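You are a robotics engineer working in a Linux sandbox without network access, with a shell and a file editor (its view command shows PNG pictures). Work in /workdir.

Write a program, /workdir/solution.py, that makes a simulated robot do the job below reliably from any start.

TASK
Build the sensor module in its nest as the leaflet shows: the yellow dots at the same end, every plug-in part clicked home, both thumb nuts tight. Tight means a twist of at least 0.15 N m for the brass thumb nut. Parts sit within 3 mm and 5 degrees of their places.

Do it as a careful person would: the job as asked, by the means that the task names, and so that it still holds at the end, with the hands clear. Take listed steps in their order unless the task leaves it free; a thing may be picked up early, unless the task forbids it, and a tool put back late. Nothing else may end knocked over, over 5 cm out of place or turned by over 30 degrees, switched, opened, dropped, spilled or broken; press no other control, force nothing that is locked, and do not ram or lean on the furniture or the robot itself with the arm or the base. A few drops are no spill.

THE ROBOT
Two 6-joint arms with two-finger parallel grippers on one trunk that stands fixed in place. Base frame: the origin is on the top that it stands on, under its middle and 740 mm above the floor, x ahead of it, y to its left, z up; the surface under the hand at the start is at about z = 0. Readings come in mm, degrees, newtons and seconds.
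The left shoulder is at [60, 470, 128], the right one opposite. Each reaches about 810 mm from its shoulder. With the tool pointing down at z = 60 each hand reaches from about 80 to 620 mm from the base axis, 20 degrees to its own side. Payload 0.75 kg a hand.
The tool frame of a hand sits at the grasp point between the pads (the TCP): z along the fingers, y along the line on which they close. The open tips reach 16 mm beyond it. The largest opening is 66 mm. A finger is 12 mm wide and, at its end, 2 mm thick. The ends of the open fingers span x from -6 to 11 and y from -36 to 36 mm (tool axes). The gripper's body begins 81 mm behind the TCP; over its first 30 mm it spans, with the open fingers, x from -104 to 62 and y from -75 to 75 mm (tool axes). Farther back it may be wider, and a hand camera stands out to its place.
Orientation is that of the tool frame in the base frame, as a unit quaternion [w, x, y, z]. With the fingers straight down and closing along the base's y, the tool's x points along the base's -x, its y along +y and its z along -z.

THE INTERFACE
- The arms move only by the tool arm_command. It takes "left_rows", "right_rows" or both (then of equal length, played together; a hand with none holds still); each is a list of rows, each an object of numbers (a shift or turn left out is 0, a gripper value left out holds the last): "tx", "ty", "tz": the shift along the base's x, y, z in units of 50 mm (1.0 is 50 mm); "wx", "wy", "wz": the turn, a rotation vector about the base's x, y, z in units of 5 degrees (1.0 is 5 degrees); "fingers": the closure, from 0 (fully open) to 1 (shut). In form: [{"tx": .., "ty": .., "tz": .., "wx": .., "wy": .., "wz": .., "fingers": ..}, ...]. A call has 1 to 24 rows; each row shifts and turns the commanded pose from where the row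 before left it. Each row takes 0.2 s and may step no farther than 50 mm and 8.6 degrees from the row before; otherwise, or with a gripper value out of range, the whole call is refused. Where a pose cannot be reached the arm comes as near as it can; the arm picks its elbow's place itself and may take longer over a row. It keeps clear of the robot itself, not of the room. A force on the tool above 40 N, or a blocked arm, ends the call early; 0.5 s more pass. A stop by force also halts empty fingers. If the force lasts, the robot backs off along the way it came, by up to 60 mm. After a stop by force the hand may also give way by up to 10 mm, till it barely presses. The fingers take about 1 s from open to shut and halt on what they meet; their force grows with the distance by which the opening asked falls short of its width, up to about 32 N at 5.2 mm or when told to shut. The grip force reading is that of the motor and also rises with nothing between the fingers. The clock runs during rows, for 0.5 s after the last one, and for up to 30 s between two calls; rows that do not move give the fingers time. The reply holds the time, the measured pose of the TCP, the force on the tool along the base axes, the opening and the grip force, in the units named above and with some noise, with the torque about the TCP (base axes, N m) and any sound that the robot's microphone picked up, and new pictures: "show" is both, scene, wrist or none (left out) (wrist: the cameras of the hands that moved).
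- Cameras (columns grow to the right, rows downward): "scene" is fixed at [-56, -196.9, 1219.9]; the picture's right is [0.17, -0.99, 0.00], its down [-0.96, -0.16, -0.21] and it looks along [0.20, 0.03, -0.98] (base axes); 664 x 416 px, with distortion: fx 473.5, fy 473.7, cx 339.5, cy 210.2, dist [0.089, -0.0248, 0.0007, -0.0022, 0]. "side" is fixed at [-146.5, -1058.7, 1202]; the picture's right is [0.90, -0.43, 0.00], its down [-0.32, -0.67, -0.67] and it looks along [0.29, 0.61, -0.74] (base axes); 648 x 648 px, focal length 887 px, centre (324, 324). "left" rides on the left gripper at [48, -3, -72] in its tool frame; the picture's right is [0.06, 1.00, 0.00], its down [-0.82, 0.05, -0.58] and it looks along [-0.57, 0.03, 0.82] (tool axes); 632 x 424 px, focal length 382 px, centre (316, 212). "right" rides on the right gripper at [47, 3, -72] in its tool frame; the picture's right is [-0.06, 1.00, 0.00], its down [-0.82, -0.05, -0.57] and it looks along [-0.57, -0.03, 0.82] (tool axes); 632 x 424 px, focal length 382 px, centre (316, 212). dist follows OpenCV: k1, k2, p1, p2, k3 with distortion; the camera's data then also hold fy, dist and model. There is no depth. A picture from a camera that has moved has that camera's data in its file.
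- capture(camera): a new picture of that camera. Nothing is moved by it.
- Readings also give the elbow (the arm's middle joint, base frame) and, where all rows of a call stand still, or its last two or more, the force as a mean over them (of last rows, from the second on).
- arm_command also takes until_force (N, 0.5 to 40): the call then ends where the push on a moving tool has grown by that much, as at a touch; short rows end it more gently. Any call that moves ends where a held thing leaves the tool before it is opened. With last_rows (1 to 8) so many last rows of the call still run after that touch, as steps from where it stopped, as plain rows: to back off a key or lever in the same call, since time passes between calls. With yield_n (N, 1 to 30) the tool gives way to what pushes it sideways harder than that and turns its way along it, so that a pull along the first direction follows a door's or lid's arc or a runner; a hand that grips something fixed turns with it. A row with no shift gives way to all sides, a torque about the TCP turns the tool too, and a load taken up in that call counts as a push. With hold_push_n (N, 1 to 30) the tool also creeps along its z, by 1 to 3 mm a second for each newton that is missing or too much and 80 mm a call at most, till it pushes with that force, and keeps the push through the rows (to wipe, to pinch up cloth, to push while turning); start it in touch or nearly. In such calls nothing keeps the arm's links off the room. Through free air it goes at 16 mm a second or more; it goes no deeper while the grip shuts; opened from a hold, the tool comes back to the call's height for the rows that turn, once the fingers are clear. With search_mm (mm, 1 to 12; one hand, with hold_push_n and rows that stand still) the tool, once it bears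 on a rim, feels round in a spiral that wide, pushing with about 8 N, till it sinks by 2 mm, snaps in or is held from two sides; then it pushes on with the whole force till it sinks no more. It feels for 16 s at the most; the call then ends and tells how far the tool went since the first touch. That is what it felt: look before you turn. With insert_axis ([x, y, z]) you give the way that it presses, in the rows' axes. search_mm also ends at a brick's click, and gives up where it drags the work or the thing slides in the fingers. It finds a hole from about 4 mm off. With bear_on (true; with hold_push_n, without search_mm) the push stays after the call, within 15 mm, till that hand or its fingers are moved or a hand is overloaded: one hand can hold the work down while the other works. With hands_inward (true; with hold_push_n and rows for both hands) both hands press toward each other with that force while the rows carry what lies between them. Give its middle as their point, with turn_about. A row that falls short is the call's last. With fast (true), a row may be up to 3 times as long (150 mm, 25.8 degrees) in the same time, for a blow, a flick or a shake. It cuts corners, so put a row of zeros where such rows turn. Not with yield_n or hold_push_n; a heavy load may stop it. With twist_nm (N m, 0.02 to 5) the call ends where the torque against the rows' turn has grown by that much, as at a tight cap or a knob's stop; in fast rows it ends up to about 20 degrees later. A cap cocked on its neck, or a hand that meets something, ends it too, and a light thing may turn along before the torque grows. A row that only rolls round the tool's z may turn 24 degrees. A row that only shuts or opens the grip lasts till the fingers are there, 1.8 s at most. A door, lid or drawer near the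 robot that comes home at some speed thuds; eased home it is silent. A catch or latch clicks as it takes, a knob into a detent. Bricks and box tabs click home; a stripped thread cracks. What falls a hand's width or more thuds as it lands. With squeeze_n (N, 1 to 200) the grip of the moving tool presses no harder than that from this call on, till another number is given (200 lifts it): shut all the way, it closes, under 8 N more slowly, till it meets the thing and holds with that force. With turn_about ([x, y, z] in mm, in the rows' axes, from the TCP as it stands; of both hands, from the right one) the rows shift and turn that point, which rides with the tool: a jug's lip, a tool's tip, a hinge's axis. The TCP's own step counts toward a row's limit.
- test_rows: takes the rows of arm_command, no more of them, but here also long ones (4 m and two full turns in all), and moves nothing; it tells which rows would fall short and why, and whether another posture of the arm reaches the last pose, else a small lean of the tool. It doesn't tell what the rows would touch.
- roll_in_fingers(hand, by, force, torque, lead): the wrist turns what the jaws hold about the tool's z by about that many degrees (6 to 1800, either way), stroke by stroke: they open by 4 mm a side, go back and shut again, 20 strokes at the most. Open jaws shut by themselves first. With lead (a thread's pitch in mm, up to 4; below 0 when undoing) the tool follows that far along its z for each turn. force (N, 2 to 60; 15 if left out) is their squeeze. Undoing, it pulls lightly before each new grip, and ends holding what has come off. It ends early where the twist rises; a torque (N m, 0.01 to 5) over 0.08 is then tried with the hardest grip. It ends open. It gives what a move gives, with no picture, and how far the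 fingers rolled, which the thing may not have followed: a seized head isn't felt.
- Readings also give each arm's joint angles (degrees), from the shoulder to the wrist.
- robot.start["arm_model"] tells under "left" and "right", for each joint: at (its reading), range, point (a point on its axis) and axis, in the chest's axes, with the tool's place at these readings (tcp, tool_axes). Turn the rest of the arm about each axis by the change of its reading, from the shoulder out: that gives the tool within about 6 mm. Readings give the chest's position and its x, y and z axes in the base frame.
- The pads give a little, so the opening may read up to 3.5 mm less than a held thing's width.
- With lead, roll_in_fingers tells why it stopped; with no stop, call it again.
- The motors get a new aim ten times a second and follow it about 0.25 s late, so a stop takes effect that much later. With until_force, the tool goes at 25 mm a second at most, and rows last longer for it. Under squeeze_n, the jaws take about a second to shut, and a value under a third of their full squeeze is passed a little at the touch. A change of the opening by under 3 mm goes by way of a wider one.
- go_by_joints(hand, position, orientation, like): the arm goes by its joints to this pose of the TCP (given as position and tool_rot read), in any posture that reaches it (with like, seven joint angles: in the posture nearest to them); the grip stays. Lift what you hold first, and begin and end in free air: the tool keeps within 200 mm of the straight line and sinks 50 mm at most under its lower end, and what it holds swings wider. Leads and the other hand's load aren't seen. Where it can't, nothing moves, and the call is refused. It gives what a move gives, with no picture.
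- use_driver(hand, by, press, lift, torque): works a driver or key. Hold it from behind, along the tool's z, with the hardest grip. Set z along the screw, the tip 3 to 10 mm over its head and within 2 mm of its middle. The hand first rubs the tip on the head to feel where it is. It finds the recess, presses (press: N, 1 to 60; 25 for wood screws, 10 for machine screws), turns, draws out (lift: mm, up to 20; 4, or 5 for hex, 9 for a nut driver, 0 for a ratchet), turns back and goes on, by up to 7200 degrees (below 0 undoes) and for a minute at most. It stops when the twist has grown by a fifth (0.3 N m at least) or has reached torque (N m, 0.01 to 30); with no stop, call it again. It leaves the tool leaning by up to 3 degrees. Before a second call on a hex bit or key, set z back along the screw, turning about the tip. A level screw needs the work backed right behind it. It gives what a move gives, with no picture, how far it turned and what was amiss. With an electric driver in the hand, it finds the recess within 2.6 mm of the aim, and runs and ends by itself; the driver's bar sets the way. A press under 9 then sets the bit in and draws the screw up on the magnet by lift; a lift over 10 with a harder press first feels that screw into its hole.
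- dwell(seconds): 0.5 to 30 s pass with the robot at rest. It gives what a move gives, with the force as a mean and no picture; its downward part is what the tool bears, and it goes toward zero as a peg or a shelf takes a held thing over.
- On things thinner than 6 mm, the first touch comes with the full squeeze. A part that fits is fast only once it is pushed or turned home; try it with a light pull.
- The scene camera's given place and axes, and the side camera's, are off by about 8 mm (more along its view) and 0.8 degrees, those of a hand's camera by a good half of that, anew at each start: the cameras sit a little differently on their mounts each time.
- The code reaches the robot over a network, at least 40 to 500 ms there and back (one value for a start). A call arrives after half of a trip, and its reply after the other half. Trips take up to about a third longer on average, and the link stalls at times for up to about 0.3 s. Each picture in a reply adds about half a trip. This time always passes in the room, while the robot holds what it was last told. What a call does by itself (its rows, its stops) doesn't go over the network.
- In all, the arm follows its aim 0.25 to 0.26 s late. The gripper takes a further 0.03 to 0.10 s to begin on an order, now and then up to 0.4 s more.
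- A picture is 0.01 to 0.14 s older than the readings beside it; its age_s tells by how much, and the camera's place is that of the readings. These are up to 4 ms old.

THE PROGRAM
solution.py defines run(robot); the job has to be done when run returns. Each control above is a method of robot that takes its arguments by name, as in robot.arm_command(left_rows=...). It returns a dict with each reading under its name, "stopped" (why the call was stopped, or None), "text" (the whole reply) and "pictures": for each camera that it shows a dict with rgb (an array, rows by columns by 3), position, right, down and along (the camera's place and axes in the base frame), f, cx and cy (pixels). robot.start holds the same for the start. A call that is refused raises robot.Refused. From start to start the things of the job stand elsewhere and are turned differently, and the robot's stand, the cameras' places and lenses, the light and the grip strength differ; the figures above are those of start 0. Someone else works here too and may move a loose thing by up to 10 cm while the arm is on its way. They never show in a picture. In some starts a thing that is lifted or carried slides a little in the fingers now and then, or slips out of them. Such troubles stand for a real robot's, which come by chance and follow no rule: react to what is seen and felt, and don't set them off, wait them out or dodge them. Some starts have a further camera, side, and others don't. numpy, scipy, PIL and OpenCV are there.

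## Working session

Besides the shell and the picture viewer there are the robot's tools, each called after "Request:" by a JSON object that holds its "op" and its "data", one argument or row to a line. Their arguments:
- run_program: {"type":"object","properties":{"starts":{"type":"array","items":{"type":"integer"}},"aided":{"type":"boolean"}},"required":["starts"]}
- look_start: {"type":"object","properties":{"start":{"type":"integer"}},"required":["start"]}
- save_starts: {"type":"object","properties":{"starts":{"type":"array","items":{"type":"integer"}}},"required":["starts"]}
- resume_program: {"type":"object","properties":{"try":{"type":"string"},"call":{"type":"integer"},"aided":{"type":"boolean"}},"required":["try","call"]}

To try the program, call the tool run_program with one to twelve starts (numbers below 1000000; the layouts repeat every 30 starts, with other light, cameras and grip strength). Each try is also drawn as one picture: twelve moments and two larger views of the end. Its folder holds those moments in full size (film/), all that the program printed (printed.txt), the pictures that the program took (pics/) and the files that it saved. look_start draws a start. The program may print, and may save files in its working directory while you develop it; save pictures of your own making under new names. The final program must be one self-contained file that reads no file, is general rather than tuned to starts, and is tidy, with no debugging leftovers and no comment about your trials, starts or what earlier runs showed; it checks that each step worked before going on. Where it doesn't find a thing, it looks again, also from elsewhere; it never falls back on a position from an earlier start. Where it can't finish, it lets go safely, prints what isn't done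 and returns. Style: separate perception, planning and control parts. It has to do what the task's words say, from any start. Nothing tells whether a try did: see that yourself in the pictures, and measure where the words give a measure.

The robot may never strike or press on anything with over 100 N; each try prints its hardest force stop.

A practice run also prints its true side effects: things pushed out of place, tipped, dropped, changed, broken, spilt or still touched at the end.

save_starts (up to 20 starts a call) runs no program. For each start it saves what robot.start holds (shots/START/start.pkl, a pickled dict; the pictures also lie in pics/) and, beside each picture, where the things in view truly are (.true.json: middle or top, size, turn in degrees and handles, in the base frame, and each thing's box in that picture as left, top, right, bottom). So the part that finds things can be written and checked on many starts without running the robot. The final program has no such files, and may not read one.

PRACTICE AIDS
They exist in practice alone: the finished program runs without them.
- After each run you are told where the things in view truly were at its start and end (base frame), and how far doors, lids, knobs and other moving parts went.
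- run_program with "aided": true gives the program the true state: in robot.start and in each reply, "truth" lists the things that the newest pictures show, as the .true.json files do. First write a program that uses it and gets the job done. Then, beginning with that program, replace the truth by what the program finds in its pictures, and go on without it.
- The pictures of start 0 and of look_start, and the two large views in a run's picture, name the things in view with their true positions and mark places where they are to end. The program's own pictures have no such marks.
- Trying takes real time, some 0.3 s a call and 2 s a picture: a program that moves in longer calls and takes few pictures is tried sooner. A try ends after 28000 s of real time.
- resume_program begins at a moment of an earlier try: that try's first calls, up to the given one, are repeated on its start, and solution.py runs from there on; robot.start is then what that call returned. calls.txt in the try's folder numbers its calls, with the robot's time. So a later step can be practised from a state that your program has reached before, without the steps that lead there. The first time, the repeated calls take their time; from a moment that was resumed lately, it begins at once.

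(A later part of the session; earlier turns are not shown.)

```bash
cd /workdir && ls && wc -l src/* && cat mk.sh && cat dev/cfg.py
```

```text
bak
dev
mk.sh
mont.py
pics
runs
shots
solution.py
src
start0
truth.py
   100 src/a_geometry.py
   122 src/b1_solid.py
   151 src/b2_models.py
   215 src/c1_fit.py
    99 src/c2_hand.py
   113 src/c3_layout.py
    38 src/c4_calibration.py
   160 src/c5_parts.py
    62 src/c5b_held.py
    65 src/c6_bench.py
    84 src/d1_kinematics.py
   145 src/d2_clearance.py
   238 src/d3_grasps.py
   164 src/e1_arm.py
   188 src/f1_look.py
   123 src/f2_handle.py
   211 src/f3_fit.py
    91 src/g_job.py
  2369 total
#!/bin/bash
cd /workdir; python3 - "$@" <<'P'
import sys,glob
parts=[open(f).read().rstrip('\n') for f in sorted(glob.glob('src/*.py'))+sys.argv[1:]]
open('solution.py','w').write('\n\n\n'.join(parts)+'\n')
compile(open('solution.py').read(),'s','exec')
P
RESUME={}
STEPS=lambda s,S:s
LIMIT=7
SOFT=(38,)
```

```bash
cd /workdir && cat src/a_geometry.py src/d1_kinematics.py src/d2_clearance.py
```

```text
import contextlib
import functools
import itertools
from dataclasses import dataclass, field, replace

import cv2
import numpy as np
from scipy import ndimage
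from scipy.optimize import least_squares
from scipy.spatial.transform import Rotation


class Setback(Exception):
    """A step didn't work; it may be tried again."""


# =============================================================================
# Geometry: poses are 4 x 4 matrices, lengths are in mm, angles in degrees
# =============================================================================

X, Y, Z = np.eye(3)


def turn(vector):
    """The rotation matrix of a rotation vector."""
    return cv2.Rodrigues(np.radians(np.asarray(vector, float)))[0]


def turn_vector(matrix):
    return Rotation.from_matrix(matrix).as_rotvec(degrees=True)


def pose(position=(0, 0, 0), rotation=None):
    result = np.eye(4)
    result[:3, 3] = position
    if rotation is not None:
        result[:3, :3] = rotation
    return result


def flat_pose(x, y, z, yaw):
    return pose((x, y, z), turn(Z * yaw))


def twist_pose(twist):
    """The pose for a shift (first three numbers) and a rotation vector (last three)."""
    return pose(twist[:3], turn(twist[3:]))


def inverse(frame):
    return pose(-frame[:3, :3].T @ frame[:3, 3], frame[:3, :3].T)


def apply(frame, points):
    return np.asarray(points, float) @ frame[:3, :3].T + frame[:3, 3]


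def shifted(frame, shift):
    return pose(shift) @ frame


def difference(target, frame):
    """Shift and rotation vector, in the outer axes, that lead from frame to target."""
    return np.r_[target[:3, 3] - frame[:3, 3], turn_vector(target[:3, :3] @ frame[:3, :3].T)]


def stepped(frame, step):
    """The frame after a shift and a turn about its own origin, both in the outer axes."""
    return pose(frame[:3, 3] + step[:3], turn(step[3:]) @ frame[:3, :3])


def norm(vector):
    return float(np.linalg.norm(vector))


def unit(vectors):
    vectors = np.asarray(vectors, float)
    return vectors / np.maximum(np.linalg.norm(vectors, axis=-1, keepdims=True), 1e-9)


def angle_between(a, b):
    return float(np.degrees(np.arccos(np.clip(unit(a) @ unit(b), -1, 1))))


def swing(a, b):
    """The least rotation that takes the direction a to the direction b."""
    return turn(unit(np.cross(a, b)) * angle_between(a, b))


def heading(vector):
    return float(np.degrees(np.arctan2(vector[1], vector[0])))


def wrapped(angle, period=360.0):
    return (angle + period / 2) % period - period / 2


def tool_down(yaw=0.0, pitch=0.0, roll=0.0):
    """A tool orientation: pointing down, then tipped ahead (pitch) and aside (roll), then turned."""
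    return turn(Z * yaw) @ turn(Y * -pitch) @ turn(X * roll) @ np.diag([-1.0, 1.0, -1.0])
# =============================================================================
# Planning: the arm's kinematics
# =============================================================================

JOINTS = [0, 1, 3, 4, 5, 6]


class Kinematics:
    """One arm as its motors read it: waist, shoulder, elbow and a roll-pitch-roll wrist."""

    RESERVE = np.array([[2, -2], [2, -2], [22, -2], [2, -2], [8, -2], [2, -2]])

    def __init__(self, start, side):
        model = start["arm_model"][side]
        points = np.array(model["point"])[JOINTS]
        at = np.array(model["at"])[JOINTS]
        way = float(np.sign(model["axis"][0][2]))
        self.signs = np.array([way, 1, 1, way, 1, way])
        self.shoulder = points[1] + np.round(start["chest position"])
        upper = points[2] - points[1]
        self.upper = norm(upper)
        self.crank = float(np.degrees(np.arcsin(
            upper @ turn(Z * way * at[0])[:, 0] / self.upper))) - at[1]
        self.fore = norm(points[4] - points[2])
        self.hand = norm(np.array(model["tcp"]) - points[4])
        self.limits = np.array(model["range"])[JOINTS] + [1.0, -1.0]
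        self.limits[2] = 11.0, 156.0
        self.limits[4, 0] = 6.0

    def chain(self, joints):
        """The elbow's and the wrist's place, the joints' axes and the tool's pose."""
        q = np.asarray(joints) * self.signs
        waist = turn(Z * q[0])
        elbow = self.shoulder + self.upper * (waist @ turn(Y * (q[1] + self.crank))[:, 2])
        fore = waist @ turn(Y * (q[1] + q[2]))
        wrist = elbow + self.fore * fore[:, 2]
        rolled = fore @ turn(Z * q[3])
        rotation = rolled @ turn(Y * q[4]) @ turn(Z * q[5])
        axes = np.array([Z, waist[:, 1], waist[:, 1], fore[:, 2], rolled[:, 1], rotation[:, 2]])
        tool = pose(wrist + self.hand * rotation[:, 2], rotation)
        return elbow, wrist, axes * self.signs[:, None], tool

    def forward(self, joints):
        return self.chain(joints)[3]

    def jacobian(self, joints):
        """The tool's shift (mm) and turn (degrees) for a degree at each joint."""
        elbow, wrist, axes, tool = self.chain(joints)
        levers = tool[:3, 3] - np.array([self.shoulder, self.shoulder, elbow, wrist, wrist, wrist])
        return np.vstack([np.radians(np.cross(axes, levers)).T, axes.T])

    def solve(self, tool, reserve=1.0):
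        """The elbow-up joint angles for a pose, or None; plans keep a reserve to the joints' limits."""
        wrist = tool[:3, 3] - self.hand * tool[:3, 2] - self.shoulder
        cosine = (wrist @ wrist - self.upper ** 2 - self.fore ** 2) / (2 * self.upper * self.fore)
        if abs(cosine) > 1:
            return None
        bend = np.arccos(cosine)
        lean = np.arctan2(np.hypot(wrist[0], wrist[1]), wrist[2]) - np.arctan2(
            self.fore * np.sin(bend), self.upper + self.fore * cosine)
        waist = heading(wrist)
        rest = (turn(Z * waist) @ turn(Y * np.degrees(lean + bend))).T @ tool[:3, :3]
        joints = self.signs * [
            waist, np.degrees(lean) - self.crank, np.degrees(bend) + self.crank,
            heading(rest[:, 2]), angle_between(rest[:, 2], Z), heading([-rest[2, 0], rest[2, 1]])]
        return joints if self.room(joints, reserve) >= 0 else None

    def room(self, joints, reserve=1.0):
        """How far the nearest joint is from its limit; with the shoulder leaning back, the elbow may fold less."""
        low, high = (self.limits + reserve * self.RESERVE).T
        high[2] -= min(max(-26 - joints[1], 0), 8)
        return float(min((joints - low).min(), (high - joints).min()))

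    def weight(self, joints):
        """The torque (N m) that the links' weight puts on each joint."""
        elbow, wrist, axes, tool = self.chain(joints)
        pivots = np.array([self.shoulder, self.shoulder, elbow, wrist, wrist, wrist])
        links = ((0.3 * self.shoulder + 0.7 * elbow, 7.7, 2), ((elbow + wrist) / 2, 7.2, 4),
                 (wrist + tool[:3, :3] @ [-5, 0, 75], 7.4, 6))
        torques = np.zeros(6)
        for centre, load, count in links:
            levers = (centre - pivots[:count]) / 1000
            torques[:count] += load * (axes[:count, 1] * levers[:, 0] - axes[:count, 0] * levers[:, 1])
        return torques
# =============================================================================
# Planning: room for the hand
# =============================================================================

def face_points(a, b, c, gap):
    """A grid of points on the parallelogram with the corner a and its neighbours b and c."""
    a, b, c = np.array([a, b, c], float)
    u, v = (np.linspace(0, 1, int(norm(end - a) / gap) + 2) for end in (b, c))
    return (a + u[:, None, None] * (b - a) + v[:, None] * (c - a)).reshape(-1, 3)


PASSING_HEIGHT = 105.0
BODY_POINTS = np.concatenate([
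    face_points((-104, -32, -86), (-104, 32, -86), (-30, -32, -84), 15),
    face_points((-104, -32, -110), (-104, 32, -110), (-100, -32, -135), 20),
    face_points((-30, -76, -81), (-30, 76, -81), (36, -76, -81), 20),
    face_points((61, -18, -62), (61, 18, -62), (34, -18, -81), 12),
    face_points((70, -18, -78), (70, 18, -78), (60, -18, -108), 14),
    face_points((-45, -45, -200), (-45, 45, -200), (45, -45, -200), 45)])


@functools.lru_cache(maxsize=None)
def finger_points(width, opening):
    """Points on the fingers in all places between two openings, in the tool frame."""
    points = []
    for side, back in itertools.product((1, -1), (0, 3, 7, 12, 18, 26, 36, 50, 66)):
        inner, outer = finger_corners(width, side, back), finger_corners(opening, side, back)
        points.append(face_points(inner[0], inner[2], outer[1], 3.5 + back / 6))
    return np.concatenate(points)


class Terrain:
    """How high things stand over each square millimetre, as they are and widened by some margins."""

    MARGINS = (0, 2, 4, 7, 11, 16)
    TALL = 255

    def __init__(self, things, unknown=None):
        heights = np.zeros((AREA_HIGH - AREA_LOW).astype(int), np.uint8)
        hulls = [apply(thing.frame, hull) for thing in things for hull in thing.solid.hulls]
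        for hull in sorted(hulls, key=lambda hull: hull[:, 2].max()):
            corners = np.round(4 * (hull[:, :2] - AREA_LOW)[:, ::-1]).astype(np.int32)
            cv2.fillConvexPoly(heights, cv2.convexHull(corners), round(min(hull[:, 2].max(), self.TALL)), shift=2)
        if unknown is not None:
            heights = np.maximum(heights, cv2.resize(unknown, heights.shape[::-1], interpolation=cv2.INTER_NEAREST))
        layers = [heights]
        for more in np.diff(self.MARGINS):
            layers.append(cv2.dilate(layers[-1], cv2.getStructuringElement(cv2.MORPH_ELLIPSE, (2 * more + 1,) * 2)))
        self.layers = np.array(layers)

    def heights(self, points):
        """The heights under points, one row for each margin."""
        cells = (points[:, :2] - AREA_LOW + 0.5).astype(int).clip(0, np.array(self.layers.shape[1:]) - 1)
        heights = self.layers[:, cells[:, 0], cells[:, 1]].astype(float)
        heights[heights == self.TALL] = np.inf
        return heights

    def margin(self, points):
        """The widest margin by which all the points clear everything; below zero if they don't."""
        clear = int((self.heights(points) <= points[:, 2]).all(1).sum())
        return self.MARGINS[clear - 1] if clear else -1

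    def room(self, tool, width, opening):
        """The margin that the hand has at a pose."""
        body = self.margin(apply(tool, BODY_POINTS) - 6 * Z) - 4
        return min(self.margin(apply(tool, finger_points(width, opening))), 2 * body)


def arm_points(kinematics, joints, carried):
    """Points on the underside of the forearm, the hand and what it carries."""
    elbow, wrist, _, tool = kinematics.chain(joints)
    fingers = finger_points(OPEN, OPEN)[::6]
    return np.vstack([np.linspace(elbow, wrist, 10) - 40 * Z, apply(tool, np.vstack([BODY_POINTS, fingers, carried]))])


def leeway(kinematics, joints, terrain, carried):
    """The margin that the arm and its load have in a posture."""
    load = apply(kinematics.forward(joints), carried) - kinematics.shoulder
    if (np.hypot(load[:, 0], load[:, 1]) < 105).any():
        return -1
    return terrain.margin(arm_points(kinematics, joints, carried) - 10 * Z)


def drawn_back(kinematics, joints, radius, height):
    """A posture with the same waist and roll, but with the hand upright, high and no farther out than `radius`."""
    reach = np.clip(norm((kinematics.forward(joints)[:3, 3] - kinematics.shoulder)[:2]), min(radius, 300), radius)
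    posture = kinematics.solve(pose(kinematics.shoulder * [1, 1, 0] + [reach, 0, height], tool_down()))
    posture[[0, 5]] = joints[[0, 5]]
    return posture


def route(kinematics, begin, end, terrain, carried):
    """A path of joint angles between two raised postures that keeps clear of everything."""
    @functools.lru_cache(maxsize=None)
    def margin(first, last):
        count = int(np.abs(np.subtract(last, first)) @ [0.5, 0.5, 0.5, 0.2, 0.2, 0.2]) + 2
        return min(leeway(kinematics, joints, terrain, carried) for joints in np.linspace(first, last, count + 1)[1:])

    def paths():
        yield [end]
        for radius, height in ((480, 180), (380, 200), (300, 230), (220, 280)):
            first, last = (drawn_back(kinematics, joints, radius, height) for joints in (begin, end))
            yield from ([last, end], [first, end], [first, last, end])
            for roll in (begin[5], end[5], -90.0, 90.0):
                yield [first, np.r_[first[:5], roll], np.r_[last[:5], roll], last, end]

    most = min(leeway(kinematics, joints, terrain, carried) for joints in (begin, end))
    for needed in (min(most, 11), min(most, 2)):
        for path in paths():
            if all(margin(tuple(a), tuple(b)) >= max(needed, 0) for a, b in zip([begin, *path], path)):
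                return path
    raise Setback("there is no free way for the hand")


def overhead(kinematics, tool, carried, least=0.0):
    """A posture above a pose: so high that the fingers and their load pass over the module, if that can be reached."""
    lowest = apply(tool, np.vstack([finger_points(OPEN, OPEN), carried]))[:, 2].min()
    for lift in np.linspace(max(PASSING_HEIGHT - lowest, least), 0, 12):
        joints = kinematics.solve(shifted(tool, Z * lift), reserve=0.3 * (lift > 0))
        if joints is not None:
            return joints
    raise Setback(f"{tool[:3, 3].round()} is out of reach")


def viewpoint(arm, target, distance, terrain, spin=None, azimuth=None, carried=np.zeros((0, 3))):
    """A posture from which the hand's camera looks steeply at a place, or None.

    `spin` is the roll that the wrist should have, `azimuth` the direction in which the camera should look.
    """
    kinematics, options = arm.kinematics, []
    sight = unit([-0.4, 0, 1])
    bearing = heading(target - kinematics.shoulder)
    for roll, lean in itertools.product(range(-150, 180, 30), range(-30, 60, 10)):
        rotation = tool_down(bearing, lean) @ turn(Z * roll)
        tool = pose(target - rotation @ (arm.mount[:3, 3] + distance * sight), rotation)
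        slant, joints = angle_between(rotation @ sight, -Z), kinematics.solve(tool)
        if joints is not None and slant < 42:
            cost = (abs(slant - 24) / 10) ** 2 + abs(lean) / 30
            cost += np.abs(joints - arm.joints)[3:].max() / 60 if spin is None else abs(roll - spin) / 20
            cost += 0 if azimuth is None else abs(wrapped(heading(rotation @ sight) - azimuth)) / 15
            options.append((cost, joints))
    for _, joints in sorted(options, key=lambda option: option[0]):
        if terrain.margin(arm_points(kinematics, joints, carried) - 20 * Z) >= 16:
            return joints
    return None
```

```bash
cd /workdir && cat src/d3_grasps.py src/e1_arm.py
```

```text
# =============================================================================
# Planning: grasps, and regrasps by way of the bench
# =============================================================================

def endwise(length):
    return [(axis, length, (0, 0, length / 2)) for axis in (Z, -Z)]


NUT_WIDTH = 24.0
FLAT = ("fuse", *CARD_COLOURS)
# for each kind: the axis along which the fingers close, the width there and the point between the pads
GRIPS = {"board": [(axis, 29.0, (-9.5, 0, PCB + 5.9)) for axis in (Y, -Y)], "cover": [(Y, 57.2, (0, 0, 42))],
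         "spacer": [(Y, 12.0, (0, 0, 8.6)), *endwise(SPACER_HEIGHT)],
         "nut": [(Y, NUT_WIDTH, (0, 0, 12)), *endwise(16.0)],
         "plug": [(Y, 28.0, (0, 0, 16)), (X, 13.0, (0, 0, 16)), *endwise(23.0)],
         "relay": [(Y, 28.0, (0, 0, 21)), (X, 13.9, (0, 0, 21)), *endwise(31.0)],
         "fuse": [(Y, 26.0, (0, 0, 17)), (X, 8.7, (0, 0, 17)), *endwise(25.0)],
         **{kind: [(Y, 27.7, (0, 0, 22)), (X, 6.7, (0, 0, 25)), *endwise(31.0)] for kind in CARD_COLOURS}}
ANGLES = np.array([base + more for base in (0, 90, 180, 270) for more in (-48, -30, -20, -10, 0, 10, 20, 30, -42, -36, 36)])
MARGIN_COST = {0: 7.0, 2: 2.5, 4: 1.0, 6: 0.7, 7: 0.4, 11: 0.1, 14: 0.0, 16: 0.0}


@dataclass
class Hold:
    """A way for an arm to hold a part that has a given pose."""
    arm: object
    key: tuple
    tool: np.ndarray
    width: float
    opening: float
    cost: float


@functools.lru_cache(maxsize=None)
def grasps(kind):
    """All poses of the tool in a part's frame, each with its name and the width that it grips."""
    found = []
    for (number, (axis, width, point)), angle in itertools.product(enumerate(GRIPS[kind]), ANGLES):
        along = turn(axis * angle) @ -(X if axis[2] else Z)
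        rotation = np.stack([np.cross(axis, along), axis, along], 1)
        found.append(((number, angle), pose(point - rotation @ PAD, rotation), width))
    return found


def likenesses(kind, frame):
    """The poses of a part that can't be told from this one."""
    if kind == "board":
        return [frame]
    if kind not in ROUND:
        return [frame, frame @ flat_pose(0, 0, 0, 180)]
    level = frame @ flat_pose(0, 0, 0, heading(frame[2, :2]))
    frames = [level @ flat_pose(0, 0, 0, yaw) for yaw in range(0, 360, 20 if abs(frame[2, 2]) > 0.9 else 180)]
    if kind == "spacer":
        frames += [other @ pose(Z * SPACER_HEIGHT, turn(Y * 180)) for other in frames]
    return frames


def nearest_likeness(kind, goal, frame):
    """Of the poses that look like the goal, the one turned most like the frame."""
    best = max(likenesses(kind, goal), key=lambda other: np.sum(other[:3, :3] * frame[:3, :3]))
    return best @ flat_pose(0, 0, 0, heading(frame[:3, 0] @ best[:3, :3])) if kind in ROUND else best


def pinched(kind, hold, grasp):
    """A part's pose in the tool frame after the closing fingers have centred it."""
    axis, _, point = map(np.array, GRIPS[kind][hold.key[1]])
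    across = grasp[1, :3]
    face = across * ([1, 1, 0] if kind in ROUND and not axis[2] else np.abs(axis))
    return pose(apply(grasp, point) * [1, 0, 1], grasp[:3, :3] @ swing(face, across)) @ pose(-point)


def rising(tool):
    """The direction nearest to the vertical in which the open fingers can leave a part."""
    return unit(Z - tool[:3, 1] * tool[2, 1])


def assess(arm, tool, width, terrain):
    """The best opening for a grasp and how awkward that grasp is, or None if it can't be made."""
    postures = []
    for height in (0, 32):
        postures.append(arm.kinematics.solve(shifted(tool, rising(tool) * height)))
        if postures[-1] is None:
            return None
    options = []
    for spare, doubt in ((14, 0.0), (7, 0.8)):
        opening = min(width + spare, OPEN)
        room = terrain.room(tool, width, opening)
        if room >= 0:
            options.append((MARGIN_COST[room] + doubt, opening))
        if room >= 7:
            break
    if not options:
        return None
    cost, opening = min(options)
    strain = max(1 - min(map(arm.kinematics.room, postures)) / 12, 0) + max(48 - postures[0][2], 0) / 15
    return opening, cost + 2 * strain + (angle_between(tool[:3, 2], -Z) / 25) ** 2


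def seating_cost(arm, tool, thing):
    """What makes a hold poor for putting a part in: a stretched arm, a slanting view, a nut seen from the module."""
    sight = -tool[:3, :3] @ arm.mount[:3, 3]
    turned_away = thing.kind == "nut" and (1 + unit(sight[:2]) @ thing.frame[:2, 0])
    stretch = max(50 - arm.kinematics.solve(tool)[2], 0)
    return stretch / 4 + max(angle_between(sight, -Z) - 55, 0) / 3 + turned_away


def settled(tool, width, terrain):
    """A grasp raised just so far that the fingertips stay off what the part rests on."""
    tips = apply(tool, finger_points(width, width + 7))
    tips = tips[tips[:, 2] < tips[:, 2].min() + 6]
    return shifted(tool, Z * np.clip((terrain.heights(tips)[0] + 1.0 - tips[:, 2]).max(), 0, 50))


def holds(arms, thing, terrain, seated=False):
    """The best hold of each arm for each grasp of a part; when seated, only grasps that can put it in."""
    most_tilt = 32 if seated and thing.kind not in FLAT else 51
    best = {}
    for frame in likenesses(thing.kind, thing.frame):
        for name, grasp, width in grasps(thing.kind):
            tool = frame @ grasp
            if -tool[2, 2] < np.cos(np.radians(most_tilt)) or abs(tool[2, 1]) > 0.7 or (seated and not grasp[1, 1]):
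                continue
            raised = settled(tool, width, terrain)
            lift = raised[2, 3] - tool[2, 3]
            if lift > (1.0 if seated else 6.0 if thing.kind in ROUND else 5.0):
                continue
            for arm in arms:
                verdict, key = assess(arm, raised, width, terrain), (arm.side, *name)
                if verdict:
                    cost = verdict[1] + 0.1 * lift + 2 * abs(grasp[2, 1]) + (seating_cost(arm, raised, thing) if seated else 0)
                    if key not in best or cost < best[key].cost:
                        best[key] = Hold(arm, key, raised, width, verdict[0], cost)
    return best


def screwing_pose(arms, nut, outward):
    """An arm and the upright pose of its tool from which it can turn a seated nut both ways."""
    options = []
    for arm, yaw in itertools.product(arms, (0, 180)):
        tool = pose(nut * [1, 1, 0] + Z * (NUT_SEAT + 24.5), turn(Z * (heading(outward) + yaw)) @ turn(X * 180))
        joints = arm.kinematics.solve(tool)
        if joints is not None and abs(joints[5]) < 135:
            options.append((yaw / 180 + 2 * max(1 - arm.kinematics.room(joints) / 12, 0) + 0.5 * arms.index(arm), arm, tool))
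    if not options:
        raise Setback("no hand can turn the nut")
    return min(options, key=lambda option: option[0])[1:]


def link(takes, gives):
    """The cheapest pair of holds with the same grasp: cost, hold to take and hold to give."""
    pairs = [(takes[key].cost + gives[key].cost, takes[key], gives[key]) for key in takes if key in gives]
    return min(pairs, key=lambda pair: pair[0], default=(np.inf, None, None))


@dataclass
class Move:
    """One carry of a part: how it is taken, how it is let go, and its pose then."""
    take: Hold
    give: Hold
    goal: np.ndarray
    final: bool


def plan_move(arms, kind, takes, seat, terrain, spots, straight=True):
    """The next carry on a part's way to its seat: straight there, or to the bench for a better grasp."""
    seats = holds(arms, Thing(kind, seat), terrain, seated=True)
    cost, take, give = link(takes, seats) if straight else (np.inf, None, None)
    plans = [(cost, Move(take, give, seat, True))]
    stages = []
    turns = [entry for entry in resting_turns(kind) if entry[2] < 3]
    for level, rests in enumerate((turns[:1], turns[1:]) if kind not in LARGE else (turns[:1],)):
        if min(plan[0] for plan in plans) < 5 + 14 * level + 4 * (kind == "fuse"):
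            break
        for (rotation, period, _), spot in itertools.product(rests, spots):
            for yaw in range(0, 360 if kind == "board" else period, 30):
                frame = resting(kind, turn(Z * yaw) @ rotation, *spot, 0.0)
                if terrain.heights(spanned(Thing(kind, frame)))[3].max() == 0:
                    gives = holds(arms, Thing(kind, frame), terrain)
                    stages.append((link(gives, seats)[0] + 4, gives, frame))
        useful = sorted(stages, key=lambda stage: stage[0])[:30]
        for rest, gives, frame in stages:
            rest = min([rest] + [link(gives, onward)[0] + 4 + later for later, onward, _ in useful])
            cost, take, give = link(takes, gives)
            plans.append((cost + (rest if straight else min(rest, 50)), Move(take, give, frame, False)))
    cost, move = min(plans, key=lambda plan: plan[0])
    if not np.isfinite(cost):
        raise Setback(f"no grasp brings the {kind} to its place")
    return move


def spanned(thing):
    """Points all over a thing's underside."""
    low, high = thing.solid.low, thing.solid.high
    return np.vstack([thing.corners, apply(thing.frame, face_points(low, [high[0], *low[1:]], [low[0], high[1], low[2]], 8))])


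def free_spots(bench, terrain, count=4):
    """Bare places on the bench, with the most room around them, that lie apart from each other."""
    step = int(Mosaic.CELL)
    bare = ndimage.binary_closing(bench.bare, np.ones((3, 3))) & (terrain.layers[0, ::step, ::step] == 0)
    room = ndimage.distance_transform_edt(bare) * step
    places = np.stack(np.indices(room.shape), -1) * step + AREA_LOW
    reaches = np.array([np.linalg.norm(places - shoulder[:2], axis=2) for shoulder in bench.shoulders])
    room[(reaches.min(0) < 250) | (reaches.min(0) > 540) | (places[..., 0] < 60) | (places[..., 0] > 480)] = 0
    spots = []
    for number in range(count):
        liking = np.minimum(room, 70) - 0.02 * np.abs(reaches.min(0) - 380)
        liking -= 0.5 * (reaches.max(0) - 560).clip(0) if number < 2 else 0.1 * (reaches[0] - 480).clip(0)
        cell = np.unravel_index(np.where(room > 28, liking, -np.inf).argmax(), room.shape)
        if room[cell] > 28:
            spots.append(places[cell])
            room[np.linalg.norm(places - places[cell], axis=2) < 110] = 0
    return spots


@dataclass
class Seat:
    """Where a part belongs: its pose on the thing that takes it, and how far above that they first meet.

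    For a nut it also counts the strokes made so far, and how often its twist has stopped the hand.
    """
    kind: str
    on: str
    frame: np.ndarray
    entry: float
    strokes: int = 0
    stops: int = 0


def leaflet_steps():
    """The seats in the leaflet's order; of two like parts, the one that is harder to get at comes first."""
    sockets = {kind: [Seat(kind, "board", pose((x, 0, SOCKET_TOP - NOSE)), NOSE) for other, x, *_ in SOCKETS if other == kind]
               for kind, *_ in SOCKETS}
    return [*(Seat("spacer", "housing", pose((x, y, HOUSING_TOP)), POST_TOP - HOUSING_TOP) for x, y in POSTS),
            Seat("board", "housing", pose(Z * (HOUSING_TOP + SPACER_HEIGHT)), POST_TOP - HOUSING_TOP - SPACER_HEIGHT),
            *(sockets[kind][0] for kind in (*CARD_COLOURS, "relay")), *sockets["fuse"][::-1], *sockets["plug"],
            Seat("cover", "housing", pose(Z * HOUSING_TOP), STUD_TOP - HOUSING_TOP),
            *(Seat("nut", "module", flat_pose(x, 0, THREAD_TOP, 180 * (x < 0)), STUD_TOP - THREAD_TOP) for x in STUDS)]
# =============================================================================
# Control: one arm
# =============================================================================

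ROW_KEYS, ROW_UNITS = ("tx", "ty", "tz", "wx", "wy", "wz"), np.array([50.0, 50, 50, 5, 5, 5])
STILL = {"tx": 0.0}


def fingers_row(opening):
    return {"fingers": 1 - min(opening, OPEN) / OPEN}


def rotation_of(quaternion):
    return Rotation.from_quat(np.roll(quaternion, -1)).as_matrix()


class Arm:
    """Moves an arm by its true joint angles, making up for its sag and its joints' friction."""

    SAG = np.array([0, -0.16, -0.095, -0.8, -0.8, 0])
    SAG_BASE = np.array([0, -0.27, 0, 0, 0, 0])
    FRICTION = np.array([0.15, 0.3, 0.35, 0.13, 0.18, 0.15])
    FRICTION_UNDER_LOAD = np.array([0, 0.11, 0, 0, 0, 0])
    STIFFNESS = np.array([0.75, 4.6, 4.0, 0.18, 0.65, 0.18])

    def __init__(self, robot, side):
        self.robot, self.side = robot, side
        self.kinematics = Kinematics(robot.start, side)
        self.offsets, self.bias = np.zeros(6), np.zeros(6)
        self.command, self.gain, self.heard = None, np.ones(3, np.float32), ""
        self.take(robot.start)
        self.given_mount = self.mount = inverse(self.read_pose()) @ camera_frame(self.reply["pictures"][side])

    def take(self, reply):
        """Keeps a reply's readings; the tool's place is read more finely than the joints are."""
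        self.reply, self.width = reply, reply[self.side + "_width"]
        joints = np.array(reply[self.side + "_joint angles"])[JOINTS]
        levers = self.kinematics.jacobian(joints)[:3]
        miss = reply[self.side + "_position"] - self.kinematics.forward(joints)[:3, 3]
        self.reading = joints + levers.T @ np.linalg.solve(levers @ levers.T + 3 * np.eye(3), miss)

    def read_pose(self):
        return pose(self.reply[self.side + "_position"], rotation_of(self.reply[self.side + "_tool_rot"]))

    @property
    def joints(self):
        return self.reading + self.offsets

    @property
    def tool(self):
        return self.kinematics.forward(self.joints)

    def solve(self, tool):
        joints = self.kinematics.solve(tool, reserve=0.0)
        if joints is None:
            raise Setback(f"the {self.side} arm can't reach {tool[:3, 3].round()}")
        return joints

    def shot(self):
        """The newest picture of the hand's camera."""
        if self.side not in (self.reply.get("pictures") or {}):
            self.play([STILL], look=True)
        return Shot(self, self.reply["pictures"][self.side], self.reading, self.width)

    def anchor(self):
        """Gives the arm a commanded pose that is known here; the hand must be in free air."""
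        command = self.aim(self.joints, 0)
        target = self.kinematics.forward(command)
        orientation = np.roll(Rotation.from_matrix(target[:3, :3]).as_quat(), 1)
        self.take(self.robot.go_by_joints(hand=self.side, position=target[:3, 3].tolist(),
                                          orientation=orientation.tolist(), like=self.reply[self.side + "_joint angles"]))
        self.command, self.bias = command, np.zeros(6)

    def aim(self, joints, ways, force=None):
        """The command that brings the joints there, moving the given ways and exerting a force."""
        weight = self.kinematics.weight(joints)
        command = joints - self.offsets + self.bias + self.SAG_BASE + self.SAG * weight
        if force is not None:
            torques = np.degrees(self.kinematics.jacobian(joints)[:3].T @ force) / 1000
            command = command + torques / self.STIFFNESS
        return command + ways * (self.FRICTION + self.FRICTION_UNDER_LOAD * np.abs(weight))

    def rows_to(self, commands, stride):
        rows, last = [], self.command
        for command in commands:
            for count in itertools.count(1):
                frames = [self.kinematics.forward(joints) for joints in np.linspace(last, command, count + 1)]
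                steps = [difference(after, before) for before, after in zip(frames, frames[1:])]
                if all(norm(step[:3]) <= stride and norm(step[3:]) <= 8.4 for step in steps):
                    break
            rows += [dict(zip(ROW_KEYS, (step / ROW_UNITS).tolist())) for step in steps]
            last = command
        return rows

    def play(self, rows, look=False, **options):
        """Plays rows and notes what is heard meanwhile."""
        for first in range(0, len(rows), 24):
            show = "wrist" if look and first + 24 >= len(rows) else "none"
            self.take(self.robot.arm_command(**{self.side + "_rows": rows[first:first + 24]}, show=show, **options))
            self.heard += "".join(line for line in self.reply["text"].splitlines() if line.startswith("heard"))
            if self.reply["stopped"] or "out of reach" in self.reply["text"]:
                self.command = None
                raise Setback(f"the {self.side} arm stopped: {self.reply['stopped'] or 'out of reach'}")

    def send(self, commands, opening=None, stride=48.0, rest=0, **options):
        rows = self.rows_to(commands, stride) + [STILL] * rest
        if opening is not None:
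            rows[0] = {**rows[0], **fingers_row(opening)}
        self.command = commands[-1]
        self.play(rows, **options)

    def travel(self, path, **options):
        """Follows a path of joint angles."""
        self.bias = np.zeros(6)
        ways = np.sign(np.diff([self.joints, *path], axis=0))
        self.send([self.aim(joints, way) for joints, way in zip(path, ways)], **options)

    def step(self, target, force=None, free=True, **options):
        """A short, exact move: joints that are there already get their command midway in their friction."""
        joints = self.solve(target)
        ways = np.sign(joints - self.joints) * (np.abs(joints - self.joints) > 0.03)
        middle = (self.joints + joints) / 2
        self.send([self.aim(middle, ways, force), self.aim(joints, ways, force)], **options)
        self.bias += 0.5 * free * np.abs(ways) * (joints - self.joints).clip(-0.5, 0.5)

    def trace(self, stations, **options):
        """Leads the tool through poses, a row for each, pressing down with the force given for each."""
        path = [self.joints] + [self.solve(tool) for tool, _ in stations]
        ways, commands = np.zeros(6), []
        for before, joints, (_, force) in zip(path, path[1:], stations):
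            ways = np.where(np.abs(joints - before) > 0.03, np.sign(joints - before), ways)
            commands.append(self.aim(joints, ways, -Z * force))
        self.send(commands, **options)

    def roll_rows(self, angle, stride=23.5):
        """Rows that turn the hand about its own axis and nothing else."""
        count = int(abs(angle) / stride) + 1
        axis = self.kinematics.forward(self.reading if self.command is None else self.command)[:3, 2]
        if self.command is not None:
            self.command = self.command + np.r_[np.zeros(5), angle * self.kinematics.signs[5]]
        return [dict(zip(ROW_KEYS[3:], (axis * angle / count / ROW_UNITS[3:]).tolist()))] * count

    def rewind_rows(self, tool, angle):
        """Rows that roll the hand to an angle from a pose; they centre it there anew if its command is known."""
        if self.command is None:
            return self.roll_rows(wrapped(heading(self.tool[:3, 0]) - heading(tool[:3, 0])) + angle)
        joints = self.solve(tool)
        command = self.aim(joints, 0.5 * np.sign(joints - self.joints))
        roll, command[5] = (command[5] - self.command[5]) * self.kinematics.signs[5], self.command[5]
        rows, self.command = self.rows_to([command], 48.0), command
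        return rows + self.roll_rows(roll + angle)

    def wring(self, angle, torque):
        """Turns the hand slowly about its own axis; tells whether the torque against it grew by so much."""
        try:
            self.play(self.roll_rows(angle, 6.0), twist_nm=torque)
        except Setback:
            if "torque grew" not in self.reply["text"]:
                raise
            return True
        return False

    def grip(self, opening, **options):
        self.play([fingers_row(opening)], **options)
```

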